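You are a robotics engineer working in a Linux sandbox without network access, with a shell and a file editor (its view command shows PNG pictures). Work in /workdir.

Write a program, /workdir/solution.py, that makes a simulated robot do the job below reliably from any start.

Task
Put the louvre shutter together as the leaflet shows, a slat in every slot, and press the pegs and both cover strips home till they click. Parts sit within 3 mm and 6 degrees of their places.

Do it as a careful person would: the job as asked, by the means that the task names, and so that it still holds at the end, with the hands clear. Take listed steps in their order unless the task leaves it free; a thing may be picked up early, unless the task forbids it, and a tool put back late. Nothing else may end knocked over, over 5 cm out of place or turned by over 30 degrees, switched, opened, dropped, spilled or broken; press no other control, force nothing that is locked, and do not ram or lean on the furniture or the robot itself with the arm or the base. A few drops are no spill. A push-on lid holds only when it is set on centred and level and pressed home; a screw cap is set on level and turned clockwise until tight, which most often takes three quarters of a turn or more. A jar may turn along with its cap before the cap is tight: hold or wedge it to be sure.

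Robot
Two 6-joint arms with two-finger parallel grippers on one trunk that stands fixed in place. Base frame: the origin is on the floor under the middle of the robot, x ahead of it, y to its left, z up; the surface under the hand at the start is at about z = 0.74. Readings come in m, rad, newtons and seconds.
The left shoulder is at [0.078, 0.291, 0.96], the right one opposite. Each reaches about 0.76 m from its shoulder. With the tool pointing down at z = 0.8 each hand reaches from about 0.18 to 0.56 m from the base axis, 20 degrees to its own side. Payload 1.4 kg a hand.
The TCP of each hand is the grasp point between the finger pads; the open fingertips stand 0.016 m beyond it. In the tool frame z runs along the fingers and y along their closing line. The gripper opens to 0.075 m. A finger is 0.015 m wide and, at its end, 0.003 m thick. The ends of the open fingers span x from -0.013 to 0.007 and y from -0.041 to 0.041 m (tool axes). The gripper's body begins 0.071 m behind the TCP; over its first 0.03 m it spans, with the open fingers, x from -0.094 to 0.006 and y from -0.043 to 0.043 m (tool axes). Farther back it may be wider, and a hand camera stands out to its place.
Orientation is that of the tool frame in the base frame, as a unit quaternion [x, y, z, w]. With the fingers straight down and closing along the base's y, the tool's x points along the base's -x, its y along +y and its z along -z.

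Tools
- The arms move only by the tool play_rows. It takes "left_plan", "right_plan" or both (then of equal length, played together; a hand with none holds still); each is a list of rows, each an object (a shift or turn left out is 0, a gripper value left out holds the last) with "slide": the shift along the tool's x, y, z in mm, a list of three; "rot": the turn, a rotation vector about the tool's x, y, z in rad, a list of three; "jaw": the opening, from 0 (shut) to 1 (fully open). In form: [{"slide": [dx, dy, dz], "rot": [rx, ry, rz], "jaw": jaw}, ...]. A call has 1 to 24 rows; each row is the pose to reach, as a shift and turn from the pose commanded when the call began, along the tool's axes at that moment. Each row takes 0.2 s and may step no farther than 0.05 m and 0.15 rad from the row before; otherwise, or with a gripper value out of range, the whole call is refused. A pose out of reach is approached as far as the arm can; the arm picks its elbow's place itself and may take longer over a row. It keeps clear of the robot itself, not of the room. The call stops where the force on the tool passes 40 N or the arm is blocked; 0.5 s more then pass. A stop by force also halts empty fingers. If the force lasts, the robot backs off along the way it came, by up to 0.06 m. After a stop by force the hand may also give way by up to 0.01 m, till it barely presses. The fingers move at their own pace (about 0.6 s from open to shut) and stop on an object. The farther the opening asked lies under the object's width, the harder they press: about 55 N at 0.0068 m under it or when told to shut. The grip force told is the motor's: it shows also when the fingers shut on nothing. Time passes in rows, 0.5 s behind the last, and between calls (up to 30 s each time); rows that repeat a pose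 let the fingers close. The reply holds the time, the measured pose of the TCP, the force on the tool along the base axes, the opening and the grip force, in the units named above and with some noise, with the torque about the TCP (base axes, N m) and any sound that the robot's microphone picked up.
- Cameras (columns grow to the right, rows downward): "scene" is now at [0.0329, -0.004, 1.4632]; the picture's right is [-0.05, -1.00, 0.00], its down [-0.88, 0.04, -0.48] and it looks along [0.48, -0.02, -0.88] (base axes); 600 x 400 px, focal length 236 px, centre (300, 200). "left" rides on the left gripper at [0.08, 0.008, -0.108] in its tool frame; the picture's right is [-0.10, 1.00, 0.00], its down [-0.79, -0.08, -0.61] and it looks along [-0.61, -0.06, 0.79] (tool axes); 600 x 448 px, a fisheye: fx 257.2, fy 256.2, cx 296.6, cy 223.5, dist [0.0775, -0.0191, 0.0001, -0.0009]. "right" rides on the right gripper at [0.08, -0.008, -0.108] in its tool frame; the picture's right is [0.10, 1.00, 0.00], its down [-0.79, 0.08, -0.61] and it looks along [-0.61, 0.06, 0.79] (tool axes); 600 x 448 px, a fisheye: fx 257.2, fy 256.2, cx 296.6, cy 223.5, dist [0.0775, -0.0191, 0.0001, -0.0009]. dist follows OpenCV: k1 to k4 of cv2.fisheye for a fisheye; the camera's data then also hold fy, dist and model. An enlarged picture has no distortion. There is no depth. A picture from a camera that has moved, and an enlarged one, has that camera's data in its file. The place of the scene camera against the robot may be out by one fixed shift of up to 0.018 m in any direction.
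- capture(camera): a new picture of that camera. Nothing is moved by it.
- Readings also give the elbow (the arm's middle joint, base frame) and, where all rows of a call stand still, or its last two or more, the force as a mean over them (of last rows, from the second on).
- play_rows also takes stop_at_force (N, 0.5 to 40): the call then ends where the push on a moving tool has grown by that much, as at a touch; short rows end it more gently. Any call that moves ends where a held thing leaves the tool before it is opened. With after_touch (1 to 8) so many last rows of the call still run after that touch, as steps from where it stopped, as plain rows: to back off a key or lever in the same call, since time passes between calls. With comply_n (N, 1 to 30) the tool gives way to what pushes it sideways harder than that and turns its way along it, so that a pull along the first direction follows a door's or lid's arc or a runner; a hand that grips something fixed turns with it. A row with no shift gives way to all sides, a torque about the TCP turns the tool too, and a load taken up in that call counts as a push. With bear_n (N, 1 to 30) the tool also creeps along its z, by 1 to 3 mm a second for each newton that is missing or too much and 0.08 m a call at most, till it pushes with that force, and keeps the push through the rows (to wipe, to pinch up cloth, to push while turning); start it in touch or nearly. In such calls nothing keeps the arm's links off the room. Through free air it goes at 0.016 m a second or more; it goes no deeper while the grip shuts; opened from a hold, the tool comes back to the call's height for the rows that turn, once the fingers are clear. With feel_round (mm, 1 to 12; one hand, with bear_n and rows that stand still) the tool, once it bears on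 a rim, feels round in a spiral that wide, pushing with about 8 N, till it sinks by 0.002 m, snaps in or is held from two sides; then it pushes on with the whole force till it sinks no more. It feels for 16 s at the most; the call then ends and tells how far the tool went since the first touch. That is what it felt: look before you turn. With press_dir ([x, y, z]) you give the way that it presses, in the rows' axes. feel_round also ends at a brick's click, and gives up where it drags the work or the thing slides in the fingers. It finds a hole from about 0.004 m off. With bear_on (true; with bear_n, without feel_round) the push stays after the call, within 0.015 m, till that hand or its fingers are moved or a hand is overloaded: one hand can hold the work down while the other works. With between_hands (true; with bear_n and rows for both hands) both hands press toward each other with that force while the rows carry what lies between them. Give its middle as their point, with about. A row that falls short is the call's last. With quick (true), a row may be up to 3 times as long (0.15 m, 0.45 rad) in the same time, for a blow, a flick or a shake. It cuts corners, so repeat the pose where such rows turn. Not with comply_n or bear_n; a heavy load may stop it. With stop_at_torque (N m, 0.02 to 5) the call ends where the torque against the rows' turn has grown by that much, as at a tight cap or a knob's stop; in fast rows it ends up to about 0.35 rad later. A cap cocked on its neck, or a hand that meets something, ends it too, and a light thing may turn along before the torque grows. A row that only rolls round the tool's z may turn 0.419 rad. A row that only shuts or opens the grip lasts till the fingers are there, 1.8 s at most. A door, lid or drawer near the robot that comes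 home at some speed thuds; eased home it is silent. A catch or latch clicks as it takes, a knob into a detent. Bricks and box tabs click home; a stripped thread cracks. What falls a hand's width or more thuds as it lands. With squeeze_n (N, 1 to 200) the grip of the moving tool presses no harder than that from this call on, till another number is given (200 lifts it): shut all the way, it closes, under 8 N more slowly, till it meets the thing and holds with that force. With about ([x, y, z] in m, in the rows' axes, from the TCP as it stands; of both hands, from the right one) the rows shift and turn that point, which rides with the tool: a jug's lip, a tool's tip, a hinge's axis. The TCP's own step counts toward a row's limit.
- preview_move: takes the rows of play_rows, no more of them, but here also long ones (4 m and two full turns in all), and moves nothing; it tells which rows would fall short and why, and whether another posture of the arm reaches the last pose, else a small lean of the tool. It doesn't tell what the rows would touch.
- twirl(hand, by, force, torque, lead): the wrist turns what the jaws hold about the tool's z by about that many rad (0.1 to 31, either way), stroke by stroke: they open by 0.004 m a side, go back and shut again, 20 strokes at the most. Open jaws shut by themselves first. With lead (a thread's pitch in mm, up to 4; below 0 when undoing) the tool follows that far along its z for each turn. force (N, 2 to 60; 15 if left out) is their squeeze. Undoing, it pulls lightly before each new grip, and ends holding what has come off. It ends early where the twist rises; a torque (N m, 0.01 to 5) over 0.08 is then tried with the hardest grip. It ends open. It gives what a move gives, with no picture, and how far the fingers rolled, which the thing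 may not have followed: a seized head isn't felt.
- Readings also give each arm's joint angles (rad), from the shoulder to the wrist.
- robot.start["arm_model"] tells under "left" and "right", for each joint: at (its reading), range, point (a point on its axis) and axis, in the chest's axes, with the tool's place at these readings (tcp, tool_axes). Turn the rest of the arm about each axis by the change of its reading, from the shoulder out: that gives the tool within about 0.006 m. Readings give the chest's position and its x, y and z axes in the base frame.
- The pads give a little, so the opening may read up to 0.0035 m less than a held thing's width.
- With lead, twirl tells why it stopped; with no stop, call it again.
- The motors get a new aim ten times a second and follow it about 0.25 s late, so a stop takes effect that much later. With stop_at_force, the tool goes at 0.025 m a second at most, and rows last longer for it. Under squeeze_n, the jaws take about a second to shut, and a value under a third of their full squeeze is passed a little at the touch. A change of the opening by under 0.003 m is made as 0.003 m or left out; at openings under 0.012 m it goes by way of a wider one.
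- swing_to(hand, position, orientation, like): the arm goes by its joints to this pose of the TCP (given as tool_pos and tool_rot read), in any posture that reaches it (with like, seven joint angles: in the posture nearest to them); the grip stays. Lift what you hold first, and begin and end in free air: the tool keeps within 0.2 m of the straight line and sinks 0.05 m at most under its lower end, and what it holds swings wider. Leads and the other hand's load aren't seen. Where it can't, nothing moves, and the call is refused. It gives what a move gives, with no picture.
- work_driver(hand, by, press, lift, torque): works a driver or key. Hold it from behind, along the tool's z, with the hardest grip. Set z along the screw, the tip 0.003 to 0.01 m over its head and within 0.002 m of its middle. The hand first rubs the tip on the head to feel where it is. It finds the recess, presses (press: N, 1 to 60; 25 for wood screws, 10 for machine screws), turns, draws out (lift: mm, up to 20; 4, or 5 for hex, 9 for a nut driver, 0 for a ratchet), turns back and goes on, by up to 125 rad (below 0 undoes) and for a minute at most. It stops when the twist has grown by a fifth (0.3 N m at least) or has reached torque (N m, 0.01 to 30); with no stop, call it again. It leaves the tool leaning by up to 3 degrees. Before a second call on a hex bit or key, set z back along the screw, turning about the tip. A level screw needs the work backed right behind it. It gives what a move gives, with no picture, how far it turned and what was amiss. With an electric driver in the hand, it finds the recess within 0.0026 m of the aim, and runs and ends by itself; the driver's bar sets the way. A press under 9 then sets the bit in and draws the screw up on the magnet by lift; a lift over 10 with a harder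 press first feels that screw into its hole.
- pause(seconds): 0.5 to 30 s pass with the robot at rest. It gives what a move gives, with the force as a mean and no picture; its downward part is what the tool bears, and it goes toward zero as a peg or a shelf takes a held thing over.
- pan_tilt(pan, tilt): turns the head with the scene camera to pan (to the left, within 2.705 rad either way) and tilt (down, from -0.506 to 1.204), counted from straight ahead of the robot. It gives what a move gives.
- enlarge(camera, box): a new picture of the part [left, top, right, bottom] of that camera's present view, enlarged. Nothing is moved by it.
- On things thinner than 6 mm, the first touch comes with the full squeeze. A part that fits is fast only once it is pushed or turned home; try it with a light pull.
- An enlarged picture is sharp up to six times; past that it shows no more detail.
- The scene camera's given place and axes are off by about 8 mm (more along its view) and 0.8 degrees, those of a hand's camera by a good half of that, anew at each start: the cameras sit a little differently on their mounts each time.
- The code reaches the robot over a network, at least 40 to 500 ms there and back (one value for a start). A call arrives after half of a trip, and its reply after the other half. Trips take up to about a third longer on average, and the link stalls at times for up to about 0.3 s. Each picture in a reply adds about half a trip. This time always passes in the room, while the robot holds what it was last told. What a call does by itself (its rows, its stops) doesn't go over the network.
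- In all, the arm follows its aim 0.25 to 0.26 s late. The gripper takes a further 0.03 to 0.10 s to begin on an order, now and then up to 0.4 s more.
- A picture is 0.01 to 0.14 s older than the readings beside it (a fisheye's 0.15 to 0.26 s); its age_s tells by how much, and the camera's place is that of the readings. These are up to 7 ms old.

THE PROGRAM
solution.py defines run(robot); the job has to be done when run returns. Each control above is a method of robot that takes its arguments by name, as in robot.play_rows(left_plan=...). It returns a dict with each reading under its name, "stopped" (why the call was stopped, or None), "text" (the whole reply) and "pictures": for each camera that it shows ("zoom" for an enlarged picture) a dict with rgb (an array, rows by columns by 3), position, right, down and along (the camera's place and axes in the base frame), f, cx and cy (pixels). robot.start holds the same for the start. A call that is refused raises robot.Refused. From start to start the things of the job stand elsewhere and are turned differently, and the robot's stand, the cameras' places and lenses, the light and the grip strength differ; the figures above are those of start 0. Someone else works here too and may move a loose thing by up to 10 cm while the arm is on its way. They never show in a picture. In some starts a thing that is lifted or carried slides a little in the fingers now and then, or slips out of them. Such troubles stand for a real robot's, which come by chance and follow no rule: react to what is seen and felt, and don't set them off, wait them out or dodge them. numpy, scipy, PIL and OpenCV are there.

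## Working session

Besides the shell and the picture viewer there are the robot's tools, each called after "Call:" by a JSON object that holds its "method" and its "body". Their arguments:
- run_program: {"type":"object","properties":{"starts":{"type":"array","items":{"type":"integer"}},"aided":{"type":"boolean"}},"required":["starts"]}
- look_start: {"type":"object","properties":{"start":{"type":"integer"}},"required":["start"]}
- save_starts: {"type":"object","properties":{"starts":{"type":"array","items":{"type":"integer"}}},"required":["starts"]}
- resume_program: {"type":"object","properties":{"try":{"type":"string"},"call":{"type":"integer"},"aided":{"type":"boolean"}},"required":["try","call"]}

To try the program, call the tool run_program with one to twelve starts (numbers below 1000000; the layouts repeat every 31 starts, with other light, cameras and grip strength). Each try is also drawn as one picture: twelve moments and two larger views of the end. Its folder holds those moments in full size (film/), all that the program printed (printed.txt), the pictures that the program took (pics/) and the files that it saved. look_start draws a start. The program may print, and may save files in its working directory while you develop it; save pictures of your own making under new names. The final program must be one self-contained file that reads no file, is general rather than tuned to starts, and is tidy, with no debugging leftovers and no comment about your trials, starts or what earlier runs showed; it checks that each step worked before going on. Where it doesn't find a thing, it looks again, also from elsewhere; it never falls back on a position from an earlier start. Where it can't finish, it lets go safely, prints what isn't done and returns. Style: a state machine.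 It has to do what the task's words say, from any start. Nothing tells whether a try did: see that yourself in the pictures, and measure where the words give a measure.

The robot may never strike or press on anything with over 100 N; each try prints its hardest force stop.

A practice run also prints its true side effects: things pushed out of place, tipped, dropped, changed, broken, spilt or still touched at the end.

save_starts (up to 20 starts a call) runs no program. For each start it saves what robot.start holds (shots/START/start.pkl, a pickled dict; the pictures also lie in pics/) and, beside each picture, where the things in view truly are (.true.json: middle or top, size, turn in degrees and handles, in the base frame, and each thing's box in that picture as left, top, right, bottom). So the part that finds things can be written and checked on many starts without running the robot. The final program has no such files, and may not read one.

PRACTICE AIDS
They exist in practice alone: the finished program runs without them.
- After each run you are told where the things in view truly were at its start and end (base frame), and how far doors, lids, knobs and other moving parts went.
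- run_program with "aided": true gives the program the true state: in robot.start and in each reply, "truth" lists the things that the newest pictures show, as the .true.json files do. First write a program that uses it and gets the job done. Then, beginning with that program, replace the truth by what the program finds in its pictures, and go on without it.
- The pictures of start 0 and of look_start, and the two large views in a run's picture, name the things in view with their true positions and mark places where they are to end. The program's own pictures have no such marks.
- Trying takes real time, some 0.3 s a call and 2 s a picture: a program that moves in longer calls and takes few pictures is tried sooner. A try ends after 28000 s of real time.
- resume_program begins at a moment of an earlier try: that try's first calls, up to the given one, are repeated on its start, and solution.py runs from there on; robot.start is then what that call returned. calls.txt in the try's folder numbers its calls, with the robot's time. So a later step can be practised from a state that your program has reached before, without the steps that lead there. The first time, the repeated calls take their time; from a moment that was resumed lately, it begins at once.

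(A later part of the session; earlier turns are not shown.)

```bash
cd /workdir; cat src/i_work.py src/j_job.py
```

```text
# ---------------------------------------------------------------- the hands' skills

HOVER = 0.07
SPAN = {'stile': RAIL_X, 'slat': 60 * MM, 'strip': PIN_X}
ENTRY_FORCE = {'rail': 3.5, 'stile': 5, 'slat': 2.5, 'peg': 5, 'strip': 5}
PRESS = (10, 17, 24, 32)
SLIP = np.array([3, 0, 1.5, 0, 25, 0]) * MM
SHOVED = on_plane(3 * MM, 0.02)


class Worker:
    """Takes, carries and fits parts, looking with the hand's camera before each fine move."""

    def __init__(self, cell, planner):
        self.cell, self.kit, self.planner = cell, cell.kit, planner

    def travel(self, hand, goal, jaw=None):
        hand.anchor()
        hand.go(self.planner.route(hand, goal), jaw=jaw, hold=2)

    def hover(self, hand, T, jaw=None):
        self.travel(hand, raised(hand.arm.joints_for(T), HOVER), jaw)

    def park(self, hand):
        if np.abs(hand.arm.q - hand.rest).max() > 0.1:
            self.travel(hand, hand.rest)

    def withdraw(self, hand):
        """Takes a hand out of close quarters by the way it came."""
        way_out, hand.way_out = hand.way_out, None
        if way_out:
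            hand.relax()
            for T in way_out:
                hand.line(T, free=False)

    def look(self, hand, parts, around=None):
        """Tells for each part whether the hand's camera sees it where it is believed to be."""
        view = self.cell.hand_view(hand, around)
        SEEN.clear()  #dbg
        seen = {part: self.cell.see(view, part) for part in parts}
        print(NCALL[0], hand.name[0], 'look', *SEEN)  #dbg
        return seen

    def calibrate(self, hand):
        """Finds the errors of an arm and its camera from a first look at the bars."""
        self.cell.find_fingers(hand)
        bars = [bar for bar in self.kit.bars if bar.known()]
        for y in (0.1, 0.2, 0.0):
            self.travel(hand, hand.arm.joints_for(tool_down(0, (0.42, y * hand.side, 0.88))))
            view = self.cell.hand_view(hand)
            fits = sorted((self.cell.fit(view, bar) for bar in bars), key=lambda fit: -fit.score * fit.count ** 0.5)
            SEEN.clear()  #dbg
            seen = [self.cell.see(view, fit.body, 0.6) for fit in fits if fit.count > 30]
            print(NCALL[0], 'calibrate', *SEEN)  #dbg
            hand.calibrated = seen.count(True) > 1
            if hand.calibrated:
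                return
        raise Setback(f'the {hand.name} camera does not find the bars')

    def neighbours(self, part):
        """The part and those next to it, to steady the belief before the part itself is looked at."""
        mates = [p for p in self.kit.carried_by(part.parent) if part.parent and p is not part]
        mates.sort(key=lambda p: norm((p.world() - part.world())[:3, 3]))
        return [part.parent] * (part.name == 'peg') + [part] + mates[:2]

    def surroundings(self, part, margin):
        """Points round a peg, for an enlarged picture; larger parts need none."""
        if part.name == 'peg':
            return apply(part.world(), block(part.shape.half + margin * np.array([1, 1, 0.3])))
        return None

    def fetch(self, move):
        hand, part, small = move.hand, move.part, move.part not in self.kit.bars

        def goal(out):
            return part.world() @ move.first_turn @ move.taken @ shift(z=-out)

        clear = (16 if small else 31) * MM
        self.hover(hand, goal(clear), move.opening)
        if not self.look(hand, self.neighbours(part))[part]:
            raise Setback(f'the {part.name} is not where it was')
        hand.line(goal(clear), hold=2)
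        if not self.look(hand, [part], self.surroundings(part, 22 * MM))[part]:
            raise Setback(f'the {part.name} is not between the fingers')
        hand.settle(goal(clear), 1.2 * MM)
        hand.way_out = [goal(clear)]
        hand.line(goal(0), 5 * MM, free=False)
        miss = twist(goal(0), hand.tool())
        say(hand, 'at grasp', mm(miss))  #dbg
        if norm(miss[:3]) > 5 * MM:
            raise Setback(f'the fingers do not get round the {part.name}')
        gently = small and abs(move.roll) > 0.15
        hand.grip(SHUT, 2 if gently else 200)
        say(hand, 'gripped', mm(twist(goal(0), hand.tool())))  #dbg
        part.origin = Seat(part.name, part.parent, part.T @ move.first_turn, -EZ, 12)
        sigma = np.array([1.5, 0.3, 1.2 + 10 * abs(move.roll), 8, 15, 5]) * MM
        part.put(hand.arm, inv(move.held @ from_twist(miss * (1, 0, 1, 0, 1, 0))), sigma)
        hand.held, hand.way_out = part, None
        hand.line(shift(z=26 * MM) @ hand.tool(), 7 * MM)
        if gently:
            hand.grip(SHUT)
        say(hand, 'lifted')  #dbg
        self.check_grip(hand)
        if part.name == 'strip':
            self.look(hand, [part])

    def holds(self, hand):
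        return -3.5 * MM < hand.width - 2 * hand.held.shape.half[1] < 2 * MM

    def check_grip(self, hand):
        if not self.holds(hand):
            raise Setback(f'the {hand.held.name} is not in the fingers')

    def release(self, hand, parent, T, sigma):
        """Lets the held part go, believing it at a pose, and draws the fingers back."""
        part = hand.held
        hand.relax()
        part.place(parent, T, sigma)
        hand.held = hand.way_out = None
        hand.grip(2 * part.shape.half[1] + (7 if part.name == 'slat' else 12) * MM)
        hand.line(hand.tool() @ shift(z=-(36 if part in self.kit.bars else 20) * MM), free=False, hold=2)

    def lay(self, hand, target):
        """Lays the held bar down."""
        part = hand.held

        def goal(up):
            return shift(z=up) @ target @ inv(part.T)

        self.hover(hand, goal(20 * MM))
        self.check_grip(hand)
        self.look(hand, [part])
        hand.line(goal(8 * MM))
        hand.settle(goal(8 * MM), 2 * MM)
        hand.push(goal(0), -(1.5 + part.weight) * EZ, 5 * MM)
        say(hand, 'laid', mm(twist(goal(0), hand.tool())))  #dbg
        T = part.world()
        self.release(hand, None, flat(*T[:2, 3], target[2, 3], yaw_of(T)), SHOVED)
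        if not self.look(hand, [part])[part]:
            raise Setback(f'the {part.name} is not where it was laid')

    def seat_pose(self, seat):
        """Where a part belongs, given the parts of the frame as they truly lie."""
        first, second = self.kit.stiles
        T = seat.host.world() @ seat.local
        if seat.name == 'stile':
            tips = [apply(inv(T) @ rail.world(), [(s * 86 * MM, 0, 0) for s in (-1, 1)]) for rail in self.kit.rails]
            return T @ shift(np.mean([ends[ends[:, 1].argmin(), 0] for ends in tips]))
        if seat.name == 'slat' and seat.host is first:
            other = second.world() @ shift(y=2 * STILE_Y) @ seat.local
            skew = (inv(first.world()) @ second.world())[0, 3] / (2 * STILE_Y)
            return pose(rot((0, 0, skew)) @ T[:3, :3], (T + other)[:3, 3] / 2)
        return T

    def to_go(self, seat, part):
        """How far the hindmost end of a part still has to go into its seat."""
        ends = apply(part.world(), [(s * SPAN.get(part.name, 0), 0, 0) for s in (-1, 1)])
        return ((self.seat_pose(seat)[:3, 3] - ends) @ seat.direction()).max()

    def landmarks(self, seat):
        if seat.host not in self.kit.bars:
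            return [seat.host] * bool(seat.host.shape.pieces) + self.kit.carried_by(seat.host)[:3]
        return sorted((part for part in self.kit.bars if part.seat), key=lambda part: part is not seat.host)

    def drive(self, hand, seat, goal, until, most):
        """Slides the held part on, pushing as hard as it needs up to a limit; tells whether it got there.

        Bars slide on the bench, which brings them to the height of their mates.
        """
        part, way = hand.held, seat.direction()
        bearing = 1 + part.weight if part in self.kit.bars else 0.0
        stiffness, force = 1 / (hand.give(way) ** 2 @ STIFFNESS), 0.3 * bearing
        for _ in range(14):
            before = self.to_go(seat, part)
            if before < until + MM:
                return True
            aim = max(before - 9 * MM, until - MM)
            hand.push(goal(aim), force * way - bearing * EZ, 3 * MM)
            after = self.to_go(seat, part)
            say(hand, 'drive', round(force, 1), mm(after), mm(twist(goal(after), hand.tool())))  #dbg
            if force >= most and before - after < MM:
                break
            force = np.clip(force + max(stiffness * (after - aim), 1.2 * (before - after < MM)), 0, most)
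        return self.to_go(seat, part) < until + MM

    def insert(self, hand, seat, last_turn=np.eye(4)):
        """Brings the held part into a seat and lets it go there."""
        part, other, level = hand.held, self.cell.other(hand), hand.held in self.kit.bars
        base = seat.host if seat.host.parent is None else seat.host.parent
        ready, eyes = seat.depth + 4 * MM, [hand]

        def goal(out):
            return self.seat_pose(seat) @ seat.outside(out) @ last_turn @ inv(part.T)

        def look():
            for eye in eyes:
                self.look(eye, [part] + self.landmarks(seat), self.surroundings(part, 35 * MM))

        self.hover(hand, shift(z=25 * MM * level) @ goal(ready + 4 * MM))
        self.check_grip(hand)
        part.doubt(SLIP)
        if self.look(hand, [part] + self.landmarks(seat)).get(seat.host) is False:
            raise Setback(f'the {seat.host.name} is not where it was')
        braced = level and self.brace(other, seat, [hand.bulk(T) for T in (None, goal(ready), goal(0))])
        eyes += [other] * braced
        if level:
            hand.line(shift(z=8 * MM) @ goal(ready + 4 * MM))
        for attempt in range(5):
            hand.line(goal(ready), 6 * MM, free=not level, hold=2)
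            look()
            hand.settle(goal(ready), (1.5 if level else 0.6) * MM)
            say(hand, 'ready', mm(twist(goal(ready), hand.tool())))  #dbg
            hand.way_out = [goal(ready), shift(z=25 * MM) @ goal(ready)]
            entered = self.drive(hand, seat, goal, seat.depth - 7 * MM, ENTRY_FORCE[part.name])
            if not entered or level:
                base.doubt(SHOVED)
                look()
            if self.to_go(seat, part) < seat.depth - 4.5 * MM:
                break
            hand.line(goal(ready), 6 * MM, free=False)
            base.doubt(SHOVED / 2)
        else:
            raise Setback(f'the {part.name} does not enter its seat')
        stop = 20 * MM if seat is self.kit.seats[16] else 0.0
        clicks = self.cell.clicks
        self.drive(hand, seat, goal, stop, 7 if braced else ENTRY_FORCE[part.name])
        if level:
            base.doubt(SHOVED)
            look()
            hand.push(goal(0), (4 if braced else 0.5) * seat.direction() - part.weight * EZ)
            say(hand, 'squared', mm(twist(goal(0), hand.tool())))  #dbg
        for force in PRESS if part.name in ('peg', 'strip') and base in self.kit.bars else ():
            if self.cell.clicks == clicks:
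                hand.push(goal(max(self.to_go(seat, part) - 3 * MM, 0)), force * seat.direction())
                say(hand, 'pressed', force, mm(self.to_go(seat, part)), mm(twist(goal(0), hand.tool())))  #dbg
        seat.done = self.cell.clicks > clicks
        if base in self.kit.bars:
            seat.part, part.seat = part, seat
        T = self.seat_pose(seat) @ seat.outside(max(self.to_go(seat, part), 0)) @ last_turn
        sigma = np.abs(seat.outside(3 * MM)[:3, 3]) + 0.6 * MM
        self.release(hand, seat.host, T, np.r_[sigma, 0.005, 0.005, 0.012])
        base.doubt(on_plane(2 * MM, 0.01))
        for eye in eyes:
            self.look(eye, self.landmarks(seat) + [part] * (not level))
        print('   seated', part.name, mm(twist(seat.host.world() @ seat.local @ last_turn, part.world())))  #dbg
        self.withdraw(other)

    def touch(self, hand, part, local, landmarks):
        """Sets the shut fingers on a part."""
        def goal(out):
            return part.world() @ local @ shift(z=-out)

        self.hover(hand, goal(12 * MM), SHUT)
        if self.look(hand, landmarks)[landmarks[0]] is False:
            raise Setback(f'the {landmarks[0].name} is not where it was')
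        hand.line(goal(5 * MM))
        hand.settle(goal(5 * MM), MM)
        hand.way_out = [goal(20 * MM)]
        hand.line(goal(-3 * MM), 3 * MM, free=False)

    def brace(self, hand, seat, bulks):
        """Holds the first stile down with a hand's fingertips, if the other arm leaves room for it."""
        cost, local = self.planner.bracing(hand, seat, self.kit.layout(self.cell.other(hand).held), bulks)
        print('brace', round(cost, 1), mm(local[:3, 3]))  #dbg
        if np.isfinite(cost):
            self.touch(hand, seat.host, local, self.landmarks(seat))
            hand.push(hand.tool(), -22 * EZ)
            say(hand, 'braced', mm(twist(seat.host.world() @ local, hand.tool())))  #dbg
            seat.host.doubt(on_plane(1.5 * MM, 0.008))
        return bool(np.isfinite(cost))

    def tamp(self, seat, x, forces):
        """Presses on a part with the fingertips, ever harder till it clicks; tells whether it did."""
        part, layout, clicks = seat.part, self.kit.layout(), self.cell.clicks
        spot = np.array([shift(x, 0, part.shape.half[2])])
        options = [(*self.planner.fingering(hand, part.world(), spot, np.zeros(1), layout), hand)
                   for hand in self.cell.hands]
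        cost, local, hand = min(options, key=lambda option: option[0])
        if np.isinf(cost):
            raise Setback(f'no hand gets at the {part.name}')
        self.park(self.cell.other(hand))
        self.touch(hand, part, local, self.landmarks(seat) + [part])
        for force in forces:
            if self.cell.clicks == clicks:
                down = twist(part.world() @ local, hand.tool())[2]
                hand.push(part.world() @ local @ shift(z=down + 3 * MM), force * seat.direction())
                say(hand, 'tamped', force, mm(twist(part.world() @ local, hand.tool())))  #dbg
        self.withdraw(hand)
        part.doubt(np.array([0, 0, 4 * MM, 0, 0.02 * (part.name != 'peg'), 0]))
        self.look(hand, self.landmarks(seat) + [part])
        print('   to go', mm(self.to_go(seat, part)))  #dbg
        return self.cell.clicks > clicks

    def put_back(self, hand):
        """Returns the held part to where it was taken from."""
        origin = hand.held.origin
        if origin.host is None:
            self.lay(hand, origin.local)
        else:
            self.insert(hand, origin)


# ---------------------------------------------------------------- the job

class Job:
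    """The state machine: each state is a method that does its work and returns the next state."""
    MOST_SETBACKS = 6

    def __init__(self, robot):
        self.cell = Cell(robot)
        self.kit = self.cell.kit
        self.planner = self.worker = self.site = self.seat = self.move = None
        self.setbacks = collections.Counter()

    def run(self, state):
        while state:
            try:
                state = state()
            except (Setback, self.cell.robot.Refused) as trouble:
                print(f'Setback: {trouble}')
                self.setbacks[self.seat] += 1
                state = self.recover if self.setbacks[self.seat] <= self.MOST_SETBACKS else None

    def clear_view(self):
        """Takes the arms out of the scene camera's view, the left one straight back, as a wall stands beside it."""
        left, right = self.cell.hands
        start, rest = forward(left.side, left.aim), forward(left.side, left.rest)
        left.play([inverse(left.side, between(start, rest, share)) for share in np.linspace(0.1, 1, 10)])
        right.play([right.rest])
        self.cell.call('pan_tilt', pan=-0.08, tilt=1.0)
        self.cell.call('pause', seconds=0.5)
        return self.survey

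    def survey(self):
        self.planner = Planner(self.cell, Survey(self.cell).bench)
        self.worker = Worker(self.cell, self.planner)
        missing = [part.name for part in self.kit.parts if part.grasps and not part.known()]
        if missing:
            raise Setback('not found: ' + ', '.join(missing))
        return self.prepare

    def prepare(self):
        if self.site is None:
            self.site = self.planner.choose_site()
        for hand in self.cell.hands:
            if not hand.calibrated:
                self.worker.calibrate(hand)
                self.worker.park(hand)
        return self.choose

    def choose(self):
        self.seat = next((seat for seat in self.kit.seats if not seat.done), None)
        if self.seat is None:
            return None
        if self.seat.part:
            return self.press_home
        if self.kit.seats[0].part:
            self.site = self.kit.stiles[0].world()
        self.move = self.planner.next_move(self.kit.layout(), self.site, self.seat)
        if self.move is None:
            raise Setback(f'no hand can bring a {self.seat.name} to its place')
        return self.fetch

    def fetch(self):
        self.worker.park(self.cell.other(self.move.hand))
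        self.worker.fetch(self.move)
        return self.insert if self.move.seat and self.move.seat.depth else self.lay

    def lay(self):
        move = self.move
        self.worker.lay(move.hand, move.target @ move.last_turn)
        if move.seat:
            move.seat.part, move.part.seat, move.seat.done = move.part, move.seat, True
        return self.choose

    def insert(self):
        self.worker.insert(self.move.hand, self.seat, self.move.last_turn)
        return self.press_home

    def press_home(self):
        seat = self.seat
        if seat.name == 'strip':
            for x in (PIN_X, -PIN_X):
                self.worker.tamp(seat, x, PRESS)
        elif seat.name == 'peg' and not seat.done:
            self.worker.tamp(seat, 0, PRESS)
        elif seat.name == 'slat' and self.worker.to_go(seat, seat.part) > 2 * MM:
            self.worker.tamp(seat, 0, (2, 4, 4))
        seat.done = True
        return self.choose

    def recover(self):
        """Frees the hands, puts back what they hold, and looks at everything anew."""
        for hand in sorted(self.cell.hands, key=lambda hand: not hand.held) if self.worker else ():
            self.worker.withdraw(hand)
        for hand in sorted(self.cell.hands, key=lambda hand: bool(hand.held)) if self.worker else ():
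            if hand.held and self.worker.holds(hand):
                self.worker.put_back(hand)
            elif hand.held:
                hand.held.put(hand.held.origin.host, hand.held.origin.local, on_plane(2 * MM, 0.02))
                hand.held = None
            self.worker.park(hand)
        return self.survey


def run(robot):
    job = Job(robot)
    job.run(job.clear_view)
```

```bash
cd /workdir; cat dev/hooks.py dev/lib.py dev/mock.py dev/replay.py; ls dev runs shots | head -150
```

```text
# ======== dev hooks
import pickle, time
np.set_printoptions(precision=4, suppress=True, linewidth=170)
WALL=[0,0]; SEEN=[]; LOG=[]; CALLS=[]; NCALL=[0]
def _clean(r): return {k:v for k,v in r.items() if k not in('pictures','arm_model')}
_call=Cell.call
def call(self,control,**a):
    t0=time.time(); r=_call(self,control,**a); NCALL[0]+=1; WALL[0]+=time.time()-t0
    CALLS.append(dict(n=NCALL[0],wall=time.time()-t0,control=control,a=a,r=_clean(r),q={H.name:H.arm.q.copy() for H in self.hands}))
    if r.get('sound') or 'click' in r['text'] or 'thud' in r['text']: print(f"[{NCALL[0]}] SOUND",r.get('sound'),[l for l in r['text'].splitlines() if 'click' in l or 'thud' in l or 'ound' in l])
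    if r['stopped']: print(f"[{NCALL[0]}] STOP {r['stopped'][:150]}")
    if 'out of reach' in r['text']: print(f"[{NCALL[0]}] SHORT",[l[50:] for l in r['text'].splitlines() if 'out of reach' in l])
    return r
Cell.call=call
_picture=Cell.picture
def picture(self,camera,box=None):
    t0=time.time(); p=_picture(self,camera,box); NCALL[0]+=1; WALL[1]+=time.time()-t0
    LOG.append(dict(n=NCALL[0],tag=str(NCALL[0]),cam=camera,box=box,pic=p,r=CALLS[-1]['r'] if CALLS else None)); return p
Cell.picture=picture
def dump():
    print('wall calls/pics',np.round(WALL),'cpu',round(time.process_time()))
    pickle.dump(LOG,open('log.pkl','wb')); pickle.dump(CALLS,open('calls.pkl','wb'))
import sys,types,builtins,traceback
_OUT=open('out.txt','w',buffering=1)
def print(*a,**k): builtins.print(*a,**k,file=_OUT)
def _alias():
    m=types.ModuleType('<run_path>'); m.__dict__.update(globals()); sys.modules['<run_path>']=m
def say(h,*tag):
    print(NCALL[0],h.name[0],*tag,'F',np.round(h.force,1),'w',round(h.width*1e3,1))
def mm(v): return np.round(np.asarray(v)*1e3,1)
def save_state(j):
    _alias(); c=j.cell; r=c.robot; c.robot=None; o=c.overview; c.overview=None
    pickle.dump((j,NCALL[0]),open(f'state_{NCALL[0]}.pkl','wb')); c.robot=r; c.overview=o
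_choose=Job.choose
def choose(self):
    for s in self.kit.seats:
        if self.setbacks[s]>=SKIP and not s.done and s not in self.kit.frame_seats: s.done=True; print('SKIPPED',s.name)
    if sum(s.done for s in self.kit.seats)>=UNTIL or time.time()-T0>BUDGET: return None
    save_state(self); nxt=_choose(self); m=self.move
    if nxt==self.fetch: print(f'=== {NCALL[0]} t={CALLS[-1]["r"]["time"] if CALLS else 0} wall={time.time()-T0:.0f} seat',self.kit.seats.index(self.seat),m.hand.name,m.part.name,bool(m.seat),round(m.cost,1),'roll',m.roll,'held',mm(m.held[:3,3]),'pitch',np.round(-m.held[0,2],2))
    return nxt
Job.choose=choose
T0=time.time()
def run(robot):
    try:
        if RESUME:
            _alias(); j,NCALL[0]=pickle.load(open(RESUME,'rb')); j.cell.robot=robot; j.cell.scene_view(); j.run(j.choose)
        else:
            j=Job(robot); j.run(j.clear_view)
        print('END',[int(s.done) for s in j.kit.seats])
    except Exception: print(traceback.format_exc())
    dump()
import glob,pickle,sys,time,json
for _f in sorted(glob.glob('/workdir/src/*.py')): exec(compile(open(_f).read(),_f,'exec'))
SEEN=[]; NCALL=[0]
np.set_printoptions(precision=4,suppress=True,linewidth=170)
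def save(ims,cols=1,fn='/tmp/a.png'):
    w=max(i.shape[1] for i in ims); rows=[]
    for k in range(0,len(ims),cols):
        h=max(i.shape[0] for i in ims[k:k+cols]); r=np.zeros((h,w*cols,3),np.uint8)
        for j,i in enumerate(ims[k:k+cols]): r[:i.shape[0],j*w:j*w+i.shape[1]]=np.clip(i,0,255) if i.ndim==3 else np.clip(i,0,255)[...,None]
        rows.append(r)
    cv2.imwrite(fn,np.vstack(rows)[...,::-1])
def log_of(s): return pickle.load(open(f'/workdir/runs/{"011" if s<10 else "012"}_start{s}/log.pkl','rb'))
def draw_fit(im,f,sc=1,col=(0,255,0)):
    if len(f.edges)<1: return im
    px,n,J=f.project(f.offset); w,s=f.measure(px,n,3)
    for u,a,b in zip(px,w,s): cv2.circle(im,tuple(np.round((u+.5)*sc-.5).astype(int).tolist()),1 if sc>1 else 0,col if b>0 and abs(a)<1 else (255,0,0),-1)
    return im
def rectify(v,T,ax,lim,res,at=0):
    a=np.arange(lim[0],lim[1],res); b=np.arange(lim[2],lim[3],res)[::-1]
    X=np.full((len(b),len(a),3),float(at)); X[...,ax[0]]=a[None]; X[...,ax[1]]=b[:,None]
    u=v.project(apply(T,X)); im=cv2.remap(v.rgb,u[...,0].astype(np.float32),u[...,1].astype(np.float32),cv2.INTER_CUBIC)
    return np.clip(im,0,255).astype(np.uint8),a,b
def grid(im,a,b,step=.005):
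    im=im.copy()
    for x in np.arange(np.ceil(a.min()/step),a.max()/step):
        i=int(np.argmin(abs(a-x*step))); im[::4,i]=(0,255,255) if x%2==0 else (0,120,255)
        if x%2==0: cv2.putText(im,f'{x*step*1000:.0f}',(i+1,10),0,.35,(255,255,255))
    for y in np.arange(np.ceil(b.min()/step),b.max()/step):
        i=int(np.argmin(abs(b-y*step))); im[i,::4]=(0,255,255) if y%2==0 else (0,120,255)
        if y%2==0: cv2.putText(im,f'{y*step*1000:.0f}',(1,i-1),0,.35,(255,255,255))
    return im
import types
def load_state(fn):
    m=types.ModuleType('<run_path>'); m.__dict__.update(globals()); sys.modules['<run_path>']=m
    return pickle.load(open(fn,'rb'))[0]
def log_at(run): return {l['n']:l for l in pickle.load(open(f'/workdir/runs/{run}/log.pkl','rb'))}
COLS=[(255,0,0),(0,160,0),(0,0,255),(220,140,0),(160,0,200),(0,170,170),(0,0,0)]
def scatter(series,xl,yl,title='',size=300,line=False):
    im=np.full((size,size,3),255,np.uint8)
    def P(x,y): return int((x-xl[0])/(xl[1]-xl[0])*size),int(size-(y-yl[0])/(yl[1]-yl[0])*size)
    cv2.line(im,P(xl[0],0),P(xl[1],0),(200,200,200)); cv2.line(im,P(0,yl[0]),P(0,yl[1]),(200,200,200)); cv2.rectangle(im,(0,0),(size-1,size-1),(0,0,0))
    for c,(x,y) in zip(itertools.cycle(COLS),series):
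        for a,b in zip(x,y):
            if np.isfinite(a+b): cv2.circle(im,P(a,b),2,c,-1)
    cv2.putText(im,f'{title} x{xl} y{yl}',(3,12),0,.38,(0,0,0)); return im
exec(open('/workdir/dev/lib.py').read())
VERB='-v' in sys.argv
def say(h,*tag):
    if VERB: print(NCALL[0],h.name[0],*tag)
def mm(v): return np.round(np.asarray(v)*1e3,1)
import builtins
def print(*a,**k):
    if VERB or not any(w in str(a) for w in ('look','site','seated','to go','calibrate')): builtins.print(*a,**k)
class Fake:
    class Refused(Exception): pass
    def __init__(s,c): s.c=c; s.T={h.name:forward(h.side,h.aim) for h in c.hands}; s.w={h.name:h.width for h in c.hands}; s.t=0; s.near=1
    def reply(s):
        r=dict(text='',stopped=None,time=s.t)
        for h in s.c.hands:
            q=inverse(h.side,s.T[h.name]); r[h.name+'_joint angles']=np.insert(q,2,0); r[h.name+'_tool_pos']=s.T[h.name][:3,3]; r[h.name+'_grip_width']=s.w[h.name]; r[h.name+'_force']=np.zeros(3)
        return r
    def play_rows(s,**a):
        NCALL[0]+=1
        for h in s.c.hands:
            rows=a.get(h.name+'_plan')
            if rows:
                assert len(rows)<=24; o=s.T[h.name]; s.t+=.2*len(rows)+.8
                for r in rows:
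                    T=o@from_twist(np.r_[np.array(r['slide'])*MM,r['rot']]); d=twist(s.T[h.name],T); assert norm(d[:3])<.05 and norm(d[3:])<.15,d
                    s.T[h.name]=T; q=inverse(h.side,T)
                    if leeway(q)<0: print('LIMIT',h.name,q)
                    if 'jaw' in r:
                        s.w[h.name]=r['jaw']*OPENING
                        if r['jaw']==0 and 'squeeze_n' in a: s.w[h.name]=2*J.move.part.shape.half[1]
        return s.reply()
    def pause(s,**a): return s.reply()
    def pan_tilt(s,**a): return s.reply()
Cell.hand_view=lambda s,h,p=None:None
Cell.see=lambda s,v,b,least=0:True
Hand.FRICTION=np.zeros(6)
_push=Hand.push
def push(s,T,force,pace=.008):
    give=s.give(force); give*=s.MOST_YIELD/max(np.abs(give).max(),s.MOST_YIELD); q=s.arm.joints_for(T)+give
    if leeway(q)<0: print('PUSH LIMIT',s.name,force.round(1),q)
    return _push(s,T,0*force,pace)
Hand.push=push
for s in [int(a) for a in sys.argv[1:] if a.isdigit()]:
    c0=pickle.load(open(f'/tmp/surv{s}.pkl','rb')); st=pickle.load(open(f'/workdir/shots/{s}/start.pkl','rb'))
    J=Job(types.SimpleNamespace(start=st)); c=J.cell
    for a,b in zip(J.kit.parts,c0.kit.parts): a.T,a.found=b.T,b.found
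    for h in c.hands: h.aim=h.rest.copy(); h.arm.read(h.rest.copy()); h.calibrated=True
    c.robot=Fake(c); J.planner=Planner(c,c0.bench); J.worker=Worker(c,J.planner); print('== start',s)
    state=J.prepare
    try:
        while state:
            state=state()
            if state==J.fetch: m=J.move; print(f'seat {J.kit.seats.index(J.seat)} t={c.robot.t:.0f} n={NCALL[0]}',m.hand.name,m.part.name,bool(m.seat),round(m.cost,1),'roll',m.roll,mm(m.held[:3,3]),'pitch',np.round(-m.held[0,2],2))
    except Setback as e: print('SETBACK',e)
"""replay(run, state_n, until, hook): re-runs a try's own program on its recorded replies."""
import pickle,sys,types,io,os,builtins
class Done(BaseException): pass
def replay(run,n0,until,patch=None,quiet=True):
    d=f'/workdir/runs/{run}'
    calls={c['n']:c for c in pickle.load(open(d+'/calls.pkl','rb'))}
    pics={l['n']:l for l in pickle.load(open(d+'/log.pkl','rb'))}
    os.makedirs('/tmp/rp',exist_ok=True); os.chdir('/tmp/rp')
    m=types.ModuleType('<run_path>'); sys.modules['<run_path>']=m; G=m.__dict__
    exec(compile(open(d+'/solution.py').read(),'sol','exec'),G)
    G['_alias']=lambda:None; G['save_state']=lambda j:None
    G['print']=(lambda *a,**k:None) if quiet else builtins.print
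    class Robot:
        class Refused(Exception): pass
        def __getattr__(s,name):
            def f(**a):
                n=G['NCALL'][0]+1
                if n>until: raise Done
                if name in('capture','enlarge'):
                    l=pics[n]; assert l['cam']==a['camera'],(n,l['cam'],a)
                    return {'pictures':{a['camera'] if name=='capture' else 'zoom':l['pic']}}
                assert calls[n]['control']==name
                return calls[n]['r']
            return f
    j,G['NCALL'][0]=pickle.load(open(f'{d}/state_{n0}.pkl','rb')); j.cell.robot=Robot()
    last=max(n for n,l in pics.items() if n<=n0 and l['cam']=='scene' and l['box'] is None)
    j.cell.overview=G['View'](pics[last]['pic'],j.cell.head)
    if patch: patch(G,j)
    try: j.run(j.choose)
    except Done: pass
    return G,j
dev:
base0.py
bl1.py
bl2.py
bl3.py
c1.py
c2.py
e1.py
e2.py
e3.py
e4.py
e5.py
e6.py
e7.py
f1.py
fr1.py
g1.py
g2.py
hooks.py
j0.py
k0.py
lay2.py
lib.py
m1.py
m2.py
m3.py
mock.py
p0.py
q1.py
replay.py
s1.py
s2.py
show.py
sl1.py
t1.py
t10.py
t11.py
t12.py
t13.py
t2.py
t20.py
t21.py
t22.py
t3.py
t4.py
t5.py
t6.py
t7.py
t8.py
t9.py
t_ik.py
vis0.py
x1.py

runs:
002_start1
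003_start0
004_start0
005_start0
006_start0
007_start0
008_start0
009_start0
010_start0
011_start0
011_start1
011_start2
011_start3
011_start4
011_start5
011_start6
011_start7
011_start8
011_start9
012_start10
012_start11
012_start12
012_start13
012_start14
012_start15
012_start16
012_start17
012_start18
012_start19
013_start10
013_start3
014_start10
015_start10
016_start16
017_start16
018_start12
018_start14
019_start12
020_start12
021_start12
022_start12
023_start12
024_start0
024_start1
024_start2
024_start3
024_start4
024_start5
024_start6
024_start7
024_start8
024_start9
025_start6
026_start19
026_start6
026_start8
027_start6
027_start8
028_start19
028_start6
028_start8
029_start0
029_start19
029_start3
029_start6
029_start7
029_start8
030_start3
030_start8

shots:
0
1
10
11
12
13
14
15
16
17
18
19
2
3
4
5
6
7
8
9
```

```bash
cd /workdir; ls runs/029_start7 | head -50; cat runs/029_start7/printed.txt | head -30; grep -c . runs/029_start7/out.txt; grep -E "===|Setback|SOUND|STOP|SHORT|END|seated" runs/029_start7/out.txt | cut -c1-190
```

```text
calls.pkl
calls.txt
film
film.png
log.pkl
out.txt
pics
printed.txt
solution.py
state_118.pkl
state_161.pkl
state_18.pkl
state_336.pkl
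state_36.pkl
state_385.pkl
state_466.pkl
state_516.pkl
state_629.pkl
state_724.pkl
state_764.pkl
state_79.pkl
state_803.pkl
state_852.pkl
state_889.pkl
state_929.pkl
state_954.pkl
616
=== 18 t=74.9 wall=229 seat 0 right stile True 1.3 roll 0.0 held [0. 0. 8.] pitch -0.0
=== 36 t=99.9 wall=296 seat 1 left rail True 3.3 roll 0.2 held [-40.    0.   11.8] pitch -0.64
   seated rail [-0.  -0.8 -0.3  6.7  4.1 -8.5]
=== 79 t=162.3 wall=478 seat 2 right rail True 1.3 roll 0.0 held [-20.   0.   8.] pitch -0.0
   seated rail [-0.1 -0.3 -0.3 -1.1  1.4 -1.5]
=== 118 t=217.1 wall=648 seat 3 right stile True 2.3 roll 0.0 held [-30.   0.   8.] pitch -0.48
   seated stile [-1.6 -0.9 -0.1 -3.   0.4  3. ]
=== 161 t=283.5 wall=869 seat 4 right peg True 0.9 roll 0 held [ 0.5  0.  28.5] pitch -0.0
Setback: the peg does not enter its seat
Setback: the peg does not enter its seat
   seated peg [ 0.1  0.3 -0.6 -0.8  0.1 -0.5]
=== 336 t=479.8 wall=1471 seat 5 right peg True 1.4 roll 0 held [-3.   0.  29.8] pitch -0.34
   seated peg [ 0.1  0.   1.8 -0.2 -0.  -0.2]
[382] STOP stopped in row 6 (left hand): the arm was blocked (hand on something outside); the commanded pose is now the measured one
=== 385 t=559.7 wall=1561 seat 6 right peg True 0.7 roll 0 held [ 0.5  0.  28.5] pitch -0.0
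Setback: the peg does not enter its seat
   seated peg [ 0.1 -0.2 -1.2  1.4  0.1 -0.2]
=== 466 t=654.0 wall=1685 seat 6 right peg True 0.7 roll 0 held [ 0.5  0.  28.5] pitch -0.0
   seated peg [ 0.1  0.6  2.1 -1.3  0.1 -0.1]
=== 516 t=716.5 wall=1778 seat 7 right peg True 0.9 roll 0 held [ 0.5  0.  28.5] pitch -0.0
Setback: the peg does not enter its seat
   seated peg [ 0.3  0.3  0.  -1.5  0.1 -0.7]
=== 629 t=842.1 wall=1964 seat 7 right peg True 0.9 roll 0 held [ 0.5  0.  28.5] pitch -0.0
Setback: the peg does not enter its seat
   seated peg [ 0.4 -0.4 -0.8  1.8  0.3 -0.5]
=== 724 t=956.9 wall=2137 seat 8 left slat True 1.3 roll 0.0 held [ 0.5  0.  21. ] pitch -0.0
   seated slat [  0.4  -0.7   2.4  -0.1  10.5 -15.9]
=== 764 t=1013.5 wall=2221 seat 9 left slat True 1.3 roll 0.0 held [ 0.5  0.  21. ] pitch -0.0
   seated slat [  0.4  -0.8   2.7  -8.1  10.8 -15.4]
=== 803 t=1067.5 wall=2302 seat 10 left slat True 1.2 roll 0.0 held [ 0.5  0.  21. ] pitch -0.0
   seated slat [  0.4  -0.8   3.5  -0.1  10.9 -16.7]
=== 852 t=1132.4 wall=2417 seat 11 left slat True 1.2 roll 0.0 held [ 0.5  0.  21. ] pitch -0.0
   seated slat [  0.4  -1.    1.7 -10.6  10.9 -15.6]
=== 889 t=1184.6 wall=2497 seat 12 left slat True 1.3 roll 0.0 held [ 0.5  0.  21. ] pitch -0.0
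   seated slat [  0.6   0.1  19.1  -1.1   9.9 -12.7]
=== 929 t=1238.0 wall=2581 seat 13 left slat True 1.4 roll 0.0 held [ 0.5  0.  21. ] pitch -0.0
   seated slat [  0.3  -0.9  -0.4  -8.5  10.3 -12. ]
=== 954 t=1273.8 wall=2638 seat 14 left slat True 1.4 roll 0.0 held [ 0.5  0.  21. ] pitch -0.0
   seated slat [  0.3  -0.8   1.9  -7.9  10.  -14.4]
END [1, 1, 1, 1, 1, 1, 1, 1, 1, 1, 1, 1, 1, 1, 1, 0, 0, 0, 0]
```

View /workdir/start0/pics/000_scene.png

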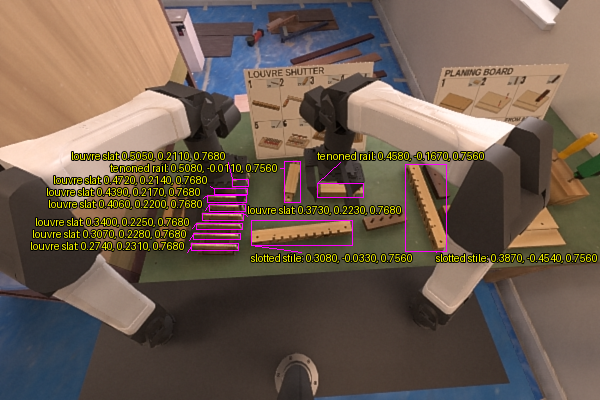

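```bash
cd /workdir; sed -n 1,135p runs/029_start7/out.txt | cut -c1-170
```

```text
site [ 0.392 -0.09 ] 90 0.024 9.4 48.1
site [ 0.422 -0.105] 100 0.017 10.6 50.6
site [ 0.437 -0.135] 110 0.018 10.9 52.3
site [ 0.467 -0.12 ] 130 0.022 11.7 61.5
site [ 0.422 -0.09 ] -90 0.026 12.0 185.5
13 calibrate rail:0.87/210/29.1 stile:0.74/264/3.0 stile:0.60/218/1.1 rail:0.81/186/0.5
17 calibrate stile:0.91/373/9.2 stile:0.14/317/0.3 rail:0.77/248/3.4 rail:0.87/170/2.0
=== 18 t=74.9 wall=229 seat 0 right stile True 1.3 roll 0.0 held [0. 0. 8.] pitch -0.0
20 r look stile:0.90/221/6.7
22 r look stile:0.90/208/0.8
25 r at grasp [-1.  -0.7 -0.4  0.6 -1.   1.3] F [0.5 1.4 0.4] w 48.0
26 r gripped [-0.   0.1 -0.  -1.9  1.7  0.6] F [0.6 0.3 1.1] w 35.7
27 r lifted F [-0.9  0.4 -2.9] w 35.7
29 r look stile:0.70/136/3.3
32 r laid [ 0.   0.9  0.8 -4.   0.4  1.6] F [-0.2 -0.4  2.7] w 35.7
36 r look stile:0.91/208/2.3
=== 36 t=99.9 wall=296 seat 1 left rail True 3.3 roll 0.2 held [-40.    0.   11.8] pitch -0.64
39 l look rail:0.86/173/5.0
41 l look rail:0.83/183/2.9
45 l at grasp [ 0.6  1.5  0.5 -3.7 -7.6  4.4] F [-2.9  1.4  0.8] w 52.0
46 l gripped [ 1.   2.   0.6 -4.9 -3.4 -0.6] F [-0.9  0.7  0.3] w 35.4
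47 l lifted F [ 0.8  0.2 -0.5] w 35.4
49 l look rail:0.44/157/4.6 stile:0.92/134/4.4
brace 0.9 [-25.2   4.5  32. ]
51 r look stile:0.90/438/3.9
55 r braced [-1.3 -0.2  1.7  4.6 -9.1 -2.4] F [ 1.3 -0.3 21.5] w 0.0
58 l look rail:0.77/84/4.6 stile:0.94/168/0.3
59 r look rail:0.79/143/1.9 stile:0.85/404/2.0
60 l ready [-0.   0.4  0.3 -0.7  0.  -1.9] F [-0.9  0.4  0.1] w 35.4
61 l drive 0.6 25.8 [ 0.4 -0.8  0.4 -0.2 -8.   1.7] F [ 0.3 -0.8  1.9] w 35.4
62 l drive 1.4 21.2 [ 0.5 -0.9  0.5 -3.3 -5.7  1.9] F [ 0.8 -0.4  1.9] w 35.4
63 l drive 2.0 19.2 [ 0.4 -0.7  0.5  1.   0.6  3.3] F [ 0.2 -0.5  2.5] w 35.4
64 l look rail:0.87/81/0.2 stile:0.94/178/1.5
65 r look rail:0.77/112/1.3 stile:0.89/398/0.3
66 l drive 0.6 14.3 [-0.1 -0.  -0.2 -2.7 -2.2  4.6] F [ 1.2 -1.   0.8] w 35.4
67 l drive 1.2 8.3 [-0.  -0.6 -0.1 -6.2 -6.8  5.3] F [1.7 0.5 1.3] w 35.4
68 l drive 1.8 1.6 [ 0.1 -0.9  0.1 -0.6 -4.1  8.9] F [0.6 0.5 2.9] w 35.4
69 l drive 2.2 0.8 [ 0.2 -0.7  0.2 -1.1 -0.5  5.6] F [ 1.1 -0.3  2.9] w 35.4
70 l look rail:0.98/66/0.1 stile:0.92/186/0.3
71 r look rail:0.80/102/0.3 stile:0.90/375/0.2
72 l squared [ 0.6 -1.1 -0.2 -0.4  6.  11.4] F [2.7 0.4 2.4] w 35.4
76 l look stile:0.92/244/0.9 rail:0.98/92/1.2
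77 r look stile:0.90/382/0.6 rail:0.84/119/0.7
   seated rail [-0.  -0.8 -0.3  6.7  4.1 -8.5]
=== 79 t=162.3 wall=478 seat 2 right rail True 1.3 roll 0.0 held [-20.   0.   8.] pitch -0.0
82 r look rail:0.90/207/3.7
84 r look rail:0.92/196/0.9
86 r at grasp [  0.5   2.8  -1.4 -10.4   0.9   1.2] F [0.1 0.4 0.9] w 47.8
87 r gripped [-0.3  2.4 -1.5 -6.7  1.2  3.4] F [-0.8  0.3  1.1] w 35.4
88 r lifted F [ 0.3 -0.3 -0.9] w 35.4
90 r look rail:0.91/124/0.5 stile:0.96/162/1.4 rail:0.91/138/0.5
brace 1.0 [25.2  4.5 32. ]
92 l look stile:0.93/405/0.9 rail:0.96/66/0.4
97 l braced [-0.4  0.4  2.2 -6.6 -6.5  1.8] F [ 0.2 -0.1 20.5] w 0.0
100 r look rail:0.94/125/0.1 stile:0.97/100/0.6 rail:0.87/88/0.6
101 l look rail:0.74/124/4.8 stile:0.91/380/1.3 rail:0.98/42/0.3
101 r ready [ 0.6 -0.1 -0.1  4.7  1.1  1.4] F [0.6 0.5 0. ] w 35.4
102 r drive 0.6 22.8 [ 0.1 -0.8  0.4  2.4 -6.9 -0.7] F [1.9 0.3 1.8] w 35.4
103 r drive 0.9 17.5 [-0.  -0.7  0.6  3.5  3.4 -0.7] F [1.3 0.  1.8] w 35.4
104 r look rail:0.93/95/0.1 stile:0.96/128/1.0 rail:0.83/94/0.1
105 l look rail:0.77/94/0.4 stile:0.94/373/0.4 rail:0.98/42/0.1
106 r drive 0.6 10.1 [ 0.  -1.   0.3  0.6 -1.5  1.6] F [3.7 1.2 2.5] w 35.4
107 r drive 0.7 2.1 [-0.  -0.5  0.6  2.8  0.9  1.9] F [ 2.3 -0.2  1.8] w 35.4
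108 r drive 0.9 0.3 [ 0.  -0.4  0.2  1.9 -1.8  2.1] F [ 2.4 -1.   1.9] w 35.4
109 r look rail:0.98/43/0.0 stile:0.96/147/0.3 rail:0.82/108/0.2
110 l look rail:0.67/69/0.2 stile:0.93/367/0.1 rail:0.98/42/0.1
111 r squared [ 1.4 -1.   0.1  4.6  4.4  0.7] F [ 1.9 -0.1 -1. ] w 35.4
115 r look stile:0.95/164/1.2 rail:0.96/116/0.5 rail:0.89/110/0.1
116 l look stile:0.91/364/1.3 rail:0.78/114/0.5 rail:0.98/42/0.0
   seated rail [-0.1 -0.3 -0.3 -1.1  1.4 -1.5]
=== 118 t=217.1 wall=648 seat 3 right stile True 2.3 roll 0.0 held [-30.   0.   8.] pitch -0.48
121 r look stile:0.96/285/2.5
123 r look stile:0.96/293/0.8
124 r at grasp [ 0.4 -1.2  0.9 -0.6 -5.6 -1. ] F [-0.3 -0.7  0.8] w 48.4
125 r gripped [ 0.4 -0.8  1.3 -3.8 -2.5 -2.7] F [-2.2 -0.4 -0.1] w 35.7
126 r lifted F [-0.3 -0.9 -1.4] w 35.7
128 r look stile:0.83/169/1.5 stile:0.86/276/1.2 rail:0.99/15/0.3 rail:0.69/59/0.4
brace 1.3 [ 3.3  8.3 33.6]
130 l look stile:0.92/321/1.3 rail:0.95/36/0.2 rail:0.93/116/0.1
135 l braced [ 3.9 -2.1  2.6  7.  12.8  4. ] F [-0.5  0.2 20.9] w 0.0
138 r look stile:0.81/240/0.0 stile:0.68/257/0.6 rail:0.82/31/0.6 rail:0.33/52/0.5
139 l look stile:0.71/259/9.0 stile:0.90/279/1.3 rail:0.98/13/0.1 rail:0.98/57/0.1
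141 r ready [-0.4 -0.3 -0.6  1.8  0.2 -3.1] F [ 0.4  0.3 -2.2] w 35.7
142 r drive 0.8 26.7 [-0.3  0.4  0.1  8.8 -3.2 -8. ] F [ 2.  -0.7  2.3] w 35.7
143 r drive 1.5 22.2 [ 0.1  0.5 -0.1  6.5 -5.6 -8.5] F [3.5 0.5 1.6] w 35.7
144 r drive 2.0 19.2 [ 0.3  0.7  0.2 -2.3 -3.2  6.4] F [2.7 0.1 1.6] w 35.7
145 r look stile:0.79/213/0.1 stile:0.65/261/1.8 rail:0.81/28/1.2 rail:0.29/50/0.2
146 l look stile:0.78/253/0.6 stile:0.91/279/1.2 rail:0.98/14/0.0 rail:0.96/52/0.3
147 r drive 0.8 17.4 [-0.3  0.7 -0.3 11.7 -2.9 -2.1] F [ 2.4 -0.3  1.5] w 35.7
148 r drive 1.5 10.8 [-0.1  0.5 -0.2  2.3 -6.3  2. ] F [ 2.  -0.3  1.5] w 35.7
149 r drive 1.8 3.3 [-0.3  0.7 -0.2  2.  -7.1  3.3] F [ 2.8 -0.5  2.3] w 35.7
150 r drive 2.0 1.8 [-0.1  0.9 -0.2 -0.4 -5.9  6.4] F [ 0.6 -0.8  1.7] w 35.7
151 r drive 2.3 0.3 [ 0.2  0.5  0.  -1.9 -5.7  4.8] F [ 1.6 -0.9  2.4] w 35.7
152 r look stile:0.72/186/0.2 stile:0.69/239/1.5 rail:0.82/21/1.0 rail:0.45/21/0.1
153 l look stile:0.79/226/0.6 stile:0.90/279/0.9 rail:0.98/14/0.0 rail:0.93/44/0.2
154 r squared [-1.1  1.1 -0.1 -6.8 -3.3 -3.6] F [ 3.  -1.4  1. ] w 35.7
158 r look stile:0.81/279/2.3 stile:0.91/214/1.9 rail:0.99/26/0.3 rail:0.80/40/0.3
159 l look stile:0.92/281/2.0 stile:0.82/252/0.8 rail:0.98/14/0.1 rail:0.97/43/0.1
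   seated stile [-1.6 -0.9 -0.1 -3.   0.4  3. ]
=== 161 t=283.5 wall=869 seat 4 right peg True 0.9 roll 0 held [ 0.5  0.  28.5] pitch -0.0
164 r look peg holder:0.96/92/2.6 peg:0.97/50/0.5 peg:0.93/37/0.2 peg:0.85/33/0.3
166 r look peg:0.92/37/0.2
168 r at grasp [ 0.4  0.3 -0.1 -6.4  3.6  0.9] F [ 0.2 -0.3  0.9] w 19.8
169 r gripped [ 0.3  0.4  0.4 -4.4  2.9  0.8] F [-0.1  0.6  0.4] w 6.5
170 r lifted F [ 0.3  0.6 -1.6] w 6.5
172 r look peg:0.74/46/2.5 stile:0.93/292/1.0 stile:0.00/0/0.0 rail:0.00/0/0.0 rail:0.97/106/0.7
174 r look peg:0.73/42/0.5 stile:0.88/95/0.3 stile:0.00/0/0.0 rail:0.00/0/0.0 rail:0.97/35/0.3
177 r ready [-0.1  0.1  0.9 -0.8  0.  -0.6] F [-0.4  0.9 -0.1] w 6.5
178 r drive 0.0 30.8 [ 0.2 -1.6  0.   8.5  0.5  1.5] F [-1.1 -1.6  1.9] w 6.5
179 r drive 1.6 30.6 [ 0.1 -1.5  0.   8.1 -0.6  1.5] F [-1.2 -1.2  3.2] w 6.5
180 r drive 3.8 30.3 [ 0.  -1.3  0.   7.4 -2.3  0.1] F [-0.1  0.   6.6] w 6.5
181 r drive 5.0 30.1 [-0.5 -1.3 -0.   6.7 -0.4 -2. ] F [-1.2  0.1  8.3] w 6.5
182 r look peg:0.80/40/0.1 stile:0.91/89/0.6 stile:0.00/0/0.0 rail:0.00/0/0.0 rail:0.94/36/0.5
185 r look peg:0.64/42/0.1 stile:0.87/94/0.9 stile:0.00/0/0.0 rail:0.00/0/0.0 rail:0.96/35/0.3
188 r ready [ 0.3  1.   0.5 -2.9 -1.7  2. ] F [-0.7 -1.5 -0.3] w 6.5
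189 r drive 0.0 31.2 [-0.1 -0.1 -0.   2.5  0.4 -1.1] F [-2.  -0.6  2.5] w 6.5
190 r drive 1.6 31.1 [-0.5 -0.  -0.   2.8 -1.2 -1.5] F [0.  0.3 4.5] w 6.5
191 r drive 4.0 30.5 [-0.8  0.3  0.   5.6 -2.2 -0.8] F [-0.7 -0.4  7.2] w 6.5
192 r drive 5.0 30.4 [-1.   0.3  0.   5.4 -2.4 -1.2] F [0.1 0.1 8.6] w 6.5
193 r look peg:0.97/40/0.1 stile:0.91/91/1.3 stile:0.00/0/0.0 rail:0.00/0/0.0 rail:0.96/36/0.5
196 r look peg:0.77/42/0.1 stile:0.85/97/0.8 stile:0.00/0/0.0 rail:0.00/0/0.0 rail:0.96/36/0.2
198 r ready [ 0.4  0.2 -0.1 -0.9 -0.8 -0.4] F [-0.5  0.3 -0.6] w 6.5
199 r drive 0.0 33.8 [ 0.1 -2.7  0.  11.8  0.1  0.4] F [-0.6 -0.3 -0.8] w 6.5
200 r drive 2.2 31.2 [-0.2 -1.9  0.   9.3 -1.1  0.1] F [0.1 0.3 4.5] w 6.5
201 r drive 4.4 30.6 [-0.3 -1.5  0.   7.1 -1.2  0.1] F [-2.  -2.   6.5] w 6.5
202 r drive 5.0 30.8 [-0.3 -1.6  0.   9.2 -1.2  0.1] F [0.5 0.4 8.2] w 6.5
203 r look peg:0.78/40/0.1 stile:0.91/88/0.6 stile:0.00/0/0.0 rail:0.00/0/0.0 rail:0.96/36/0.5
206 r look peg:0.69/42/0.1 stile:0.83/95/0.7 stile:0.00/0/0.0 rail:0.00/0/0.0 rail:0.97/35/0.2
207 r ready [-0.1 -0.2  0.4 -2.4  0.7  0.2] F [0.1 0.  0. ] w 6.5
208 r drive 0.0 31.8 [ 0.  -2.6  0.  13.5  1.3 -0. ] F [ 0.3 -0.1  0.4] w 6.5
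209 r drive 1.7 30.8 [-0.1 -2.2  0.  12.1  1.  -0.3] F [0.7 1.  3. ] w 6.5
210 r drive 4.0 30.5 [-0.5 -2.   0.  11.1 -0.2 -0.6] F [-0.5 -0.3  6.5] w 6.5
211 r drive 5.0 30.4 [-0.1 -1.8  0.  11.4  0.2  0.2] F [0.4 0.  7.3] w 6.5
212 r look peg:0.80/42/0.1 stile:0.91/87/0.6 stile:0.00/0/0.0 rail:0.00/0/0.0 rail:0.97/36/0.4
215 r look peg:0.70/42/0.1 stile:0.87/95/1.1 stile:0.00/0/0.0 rail:0.00/0/0.0 rail:0.98/34/0.2
```

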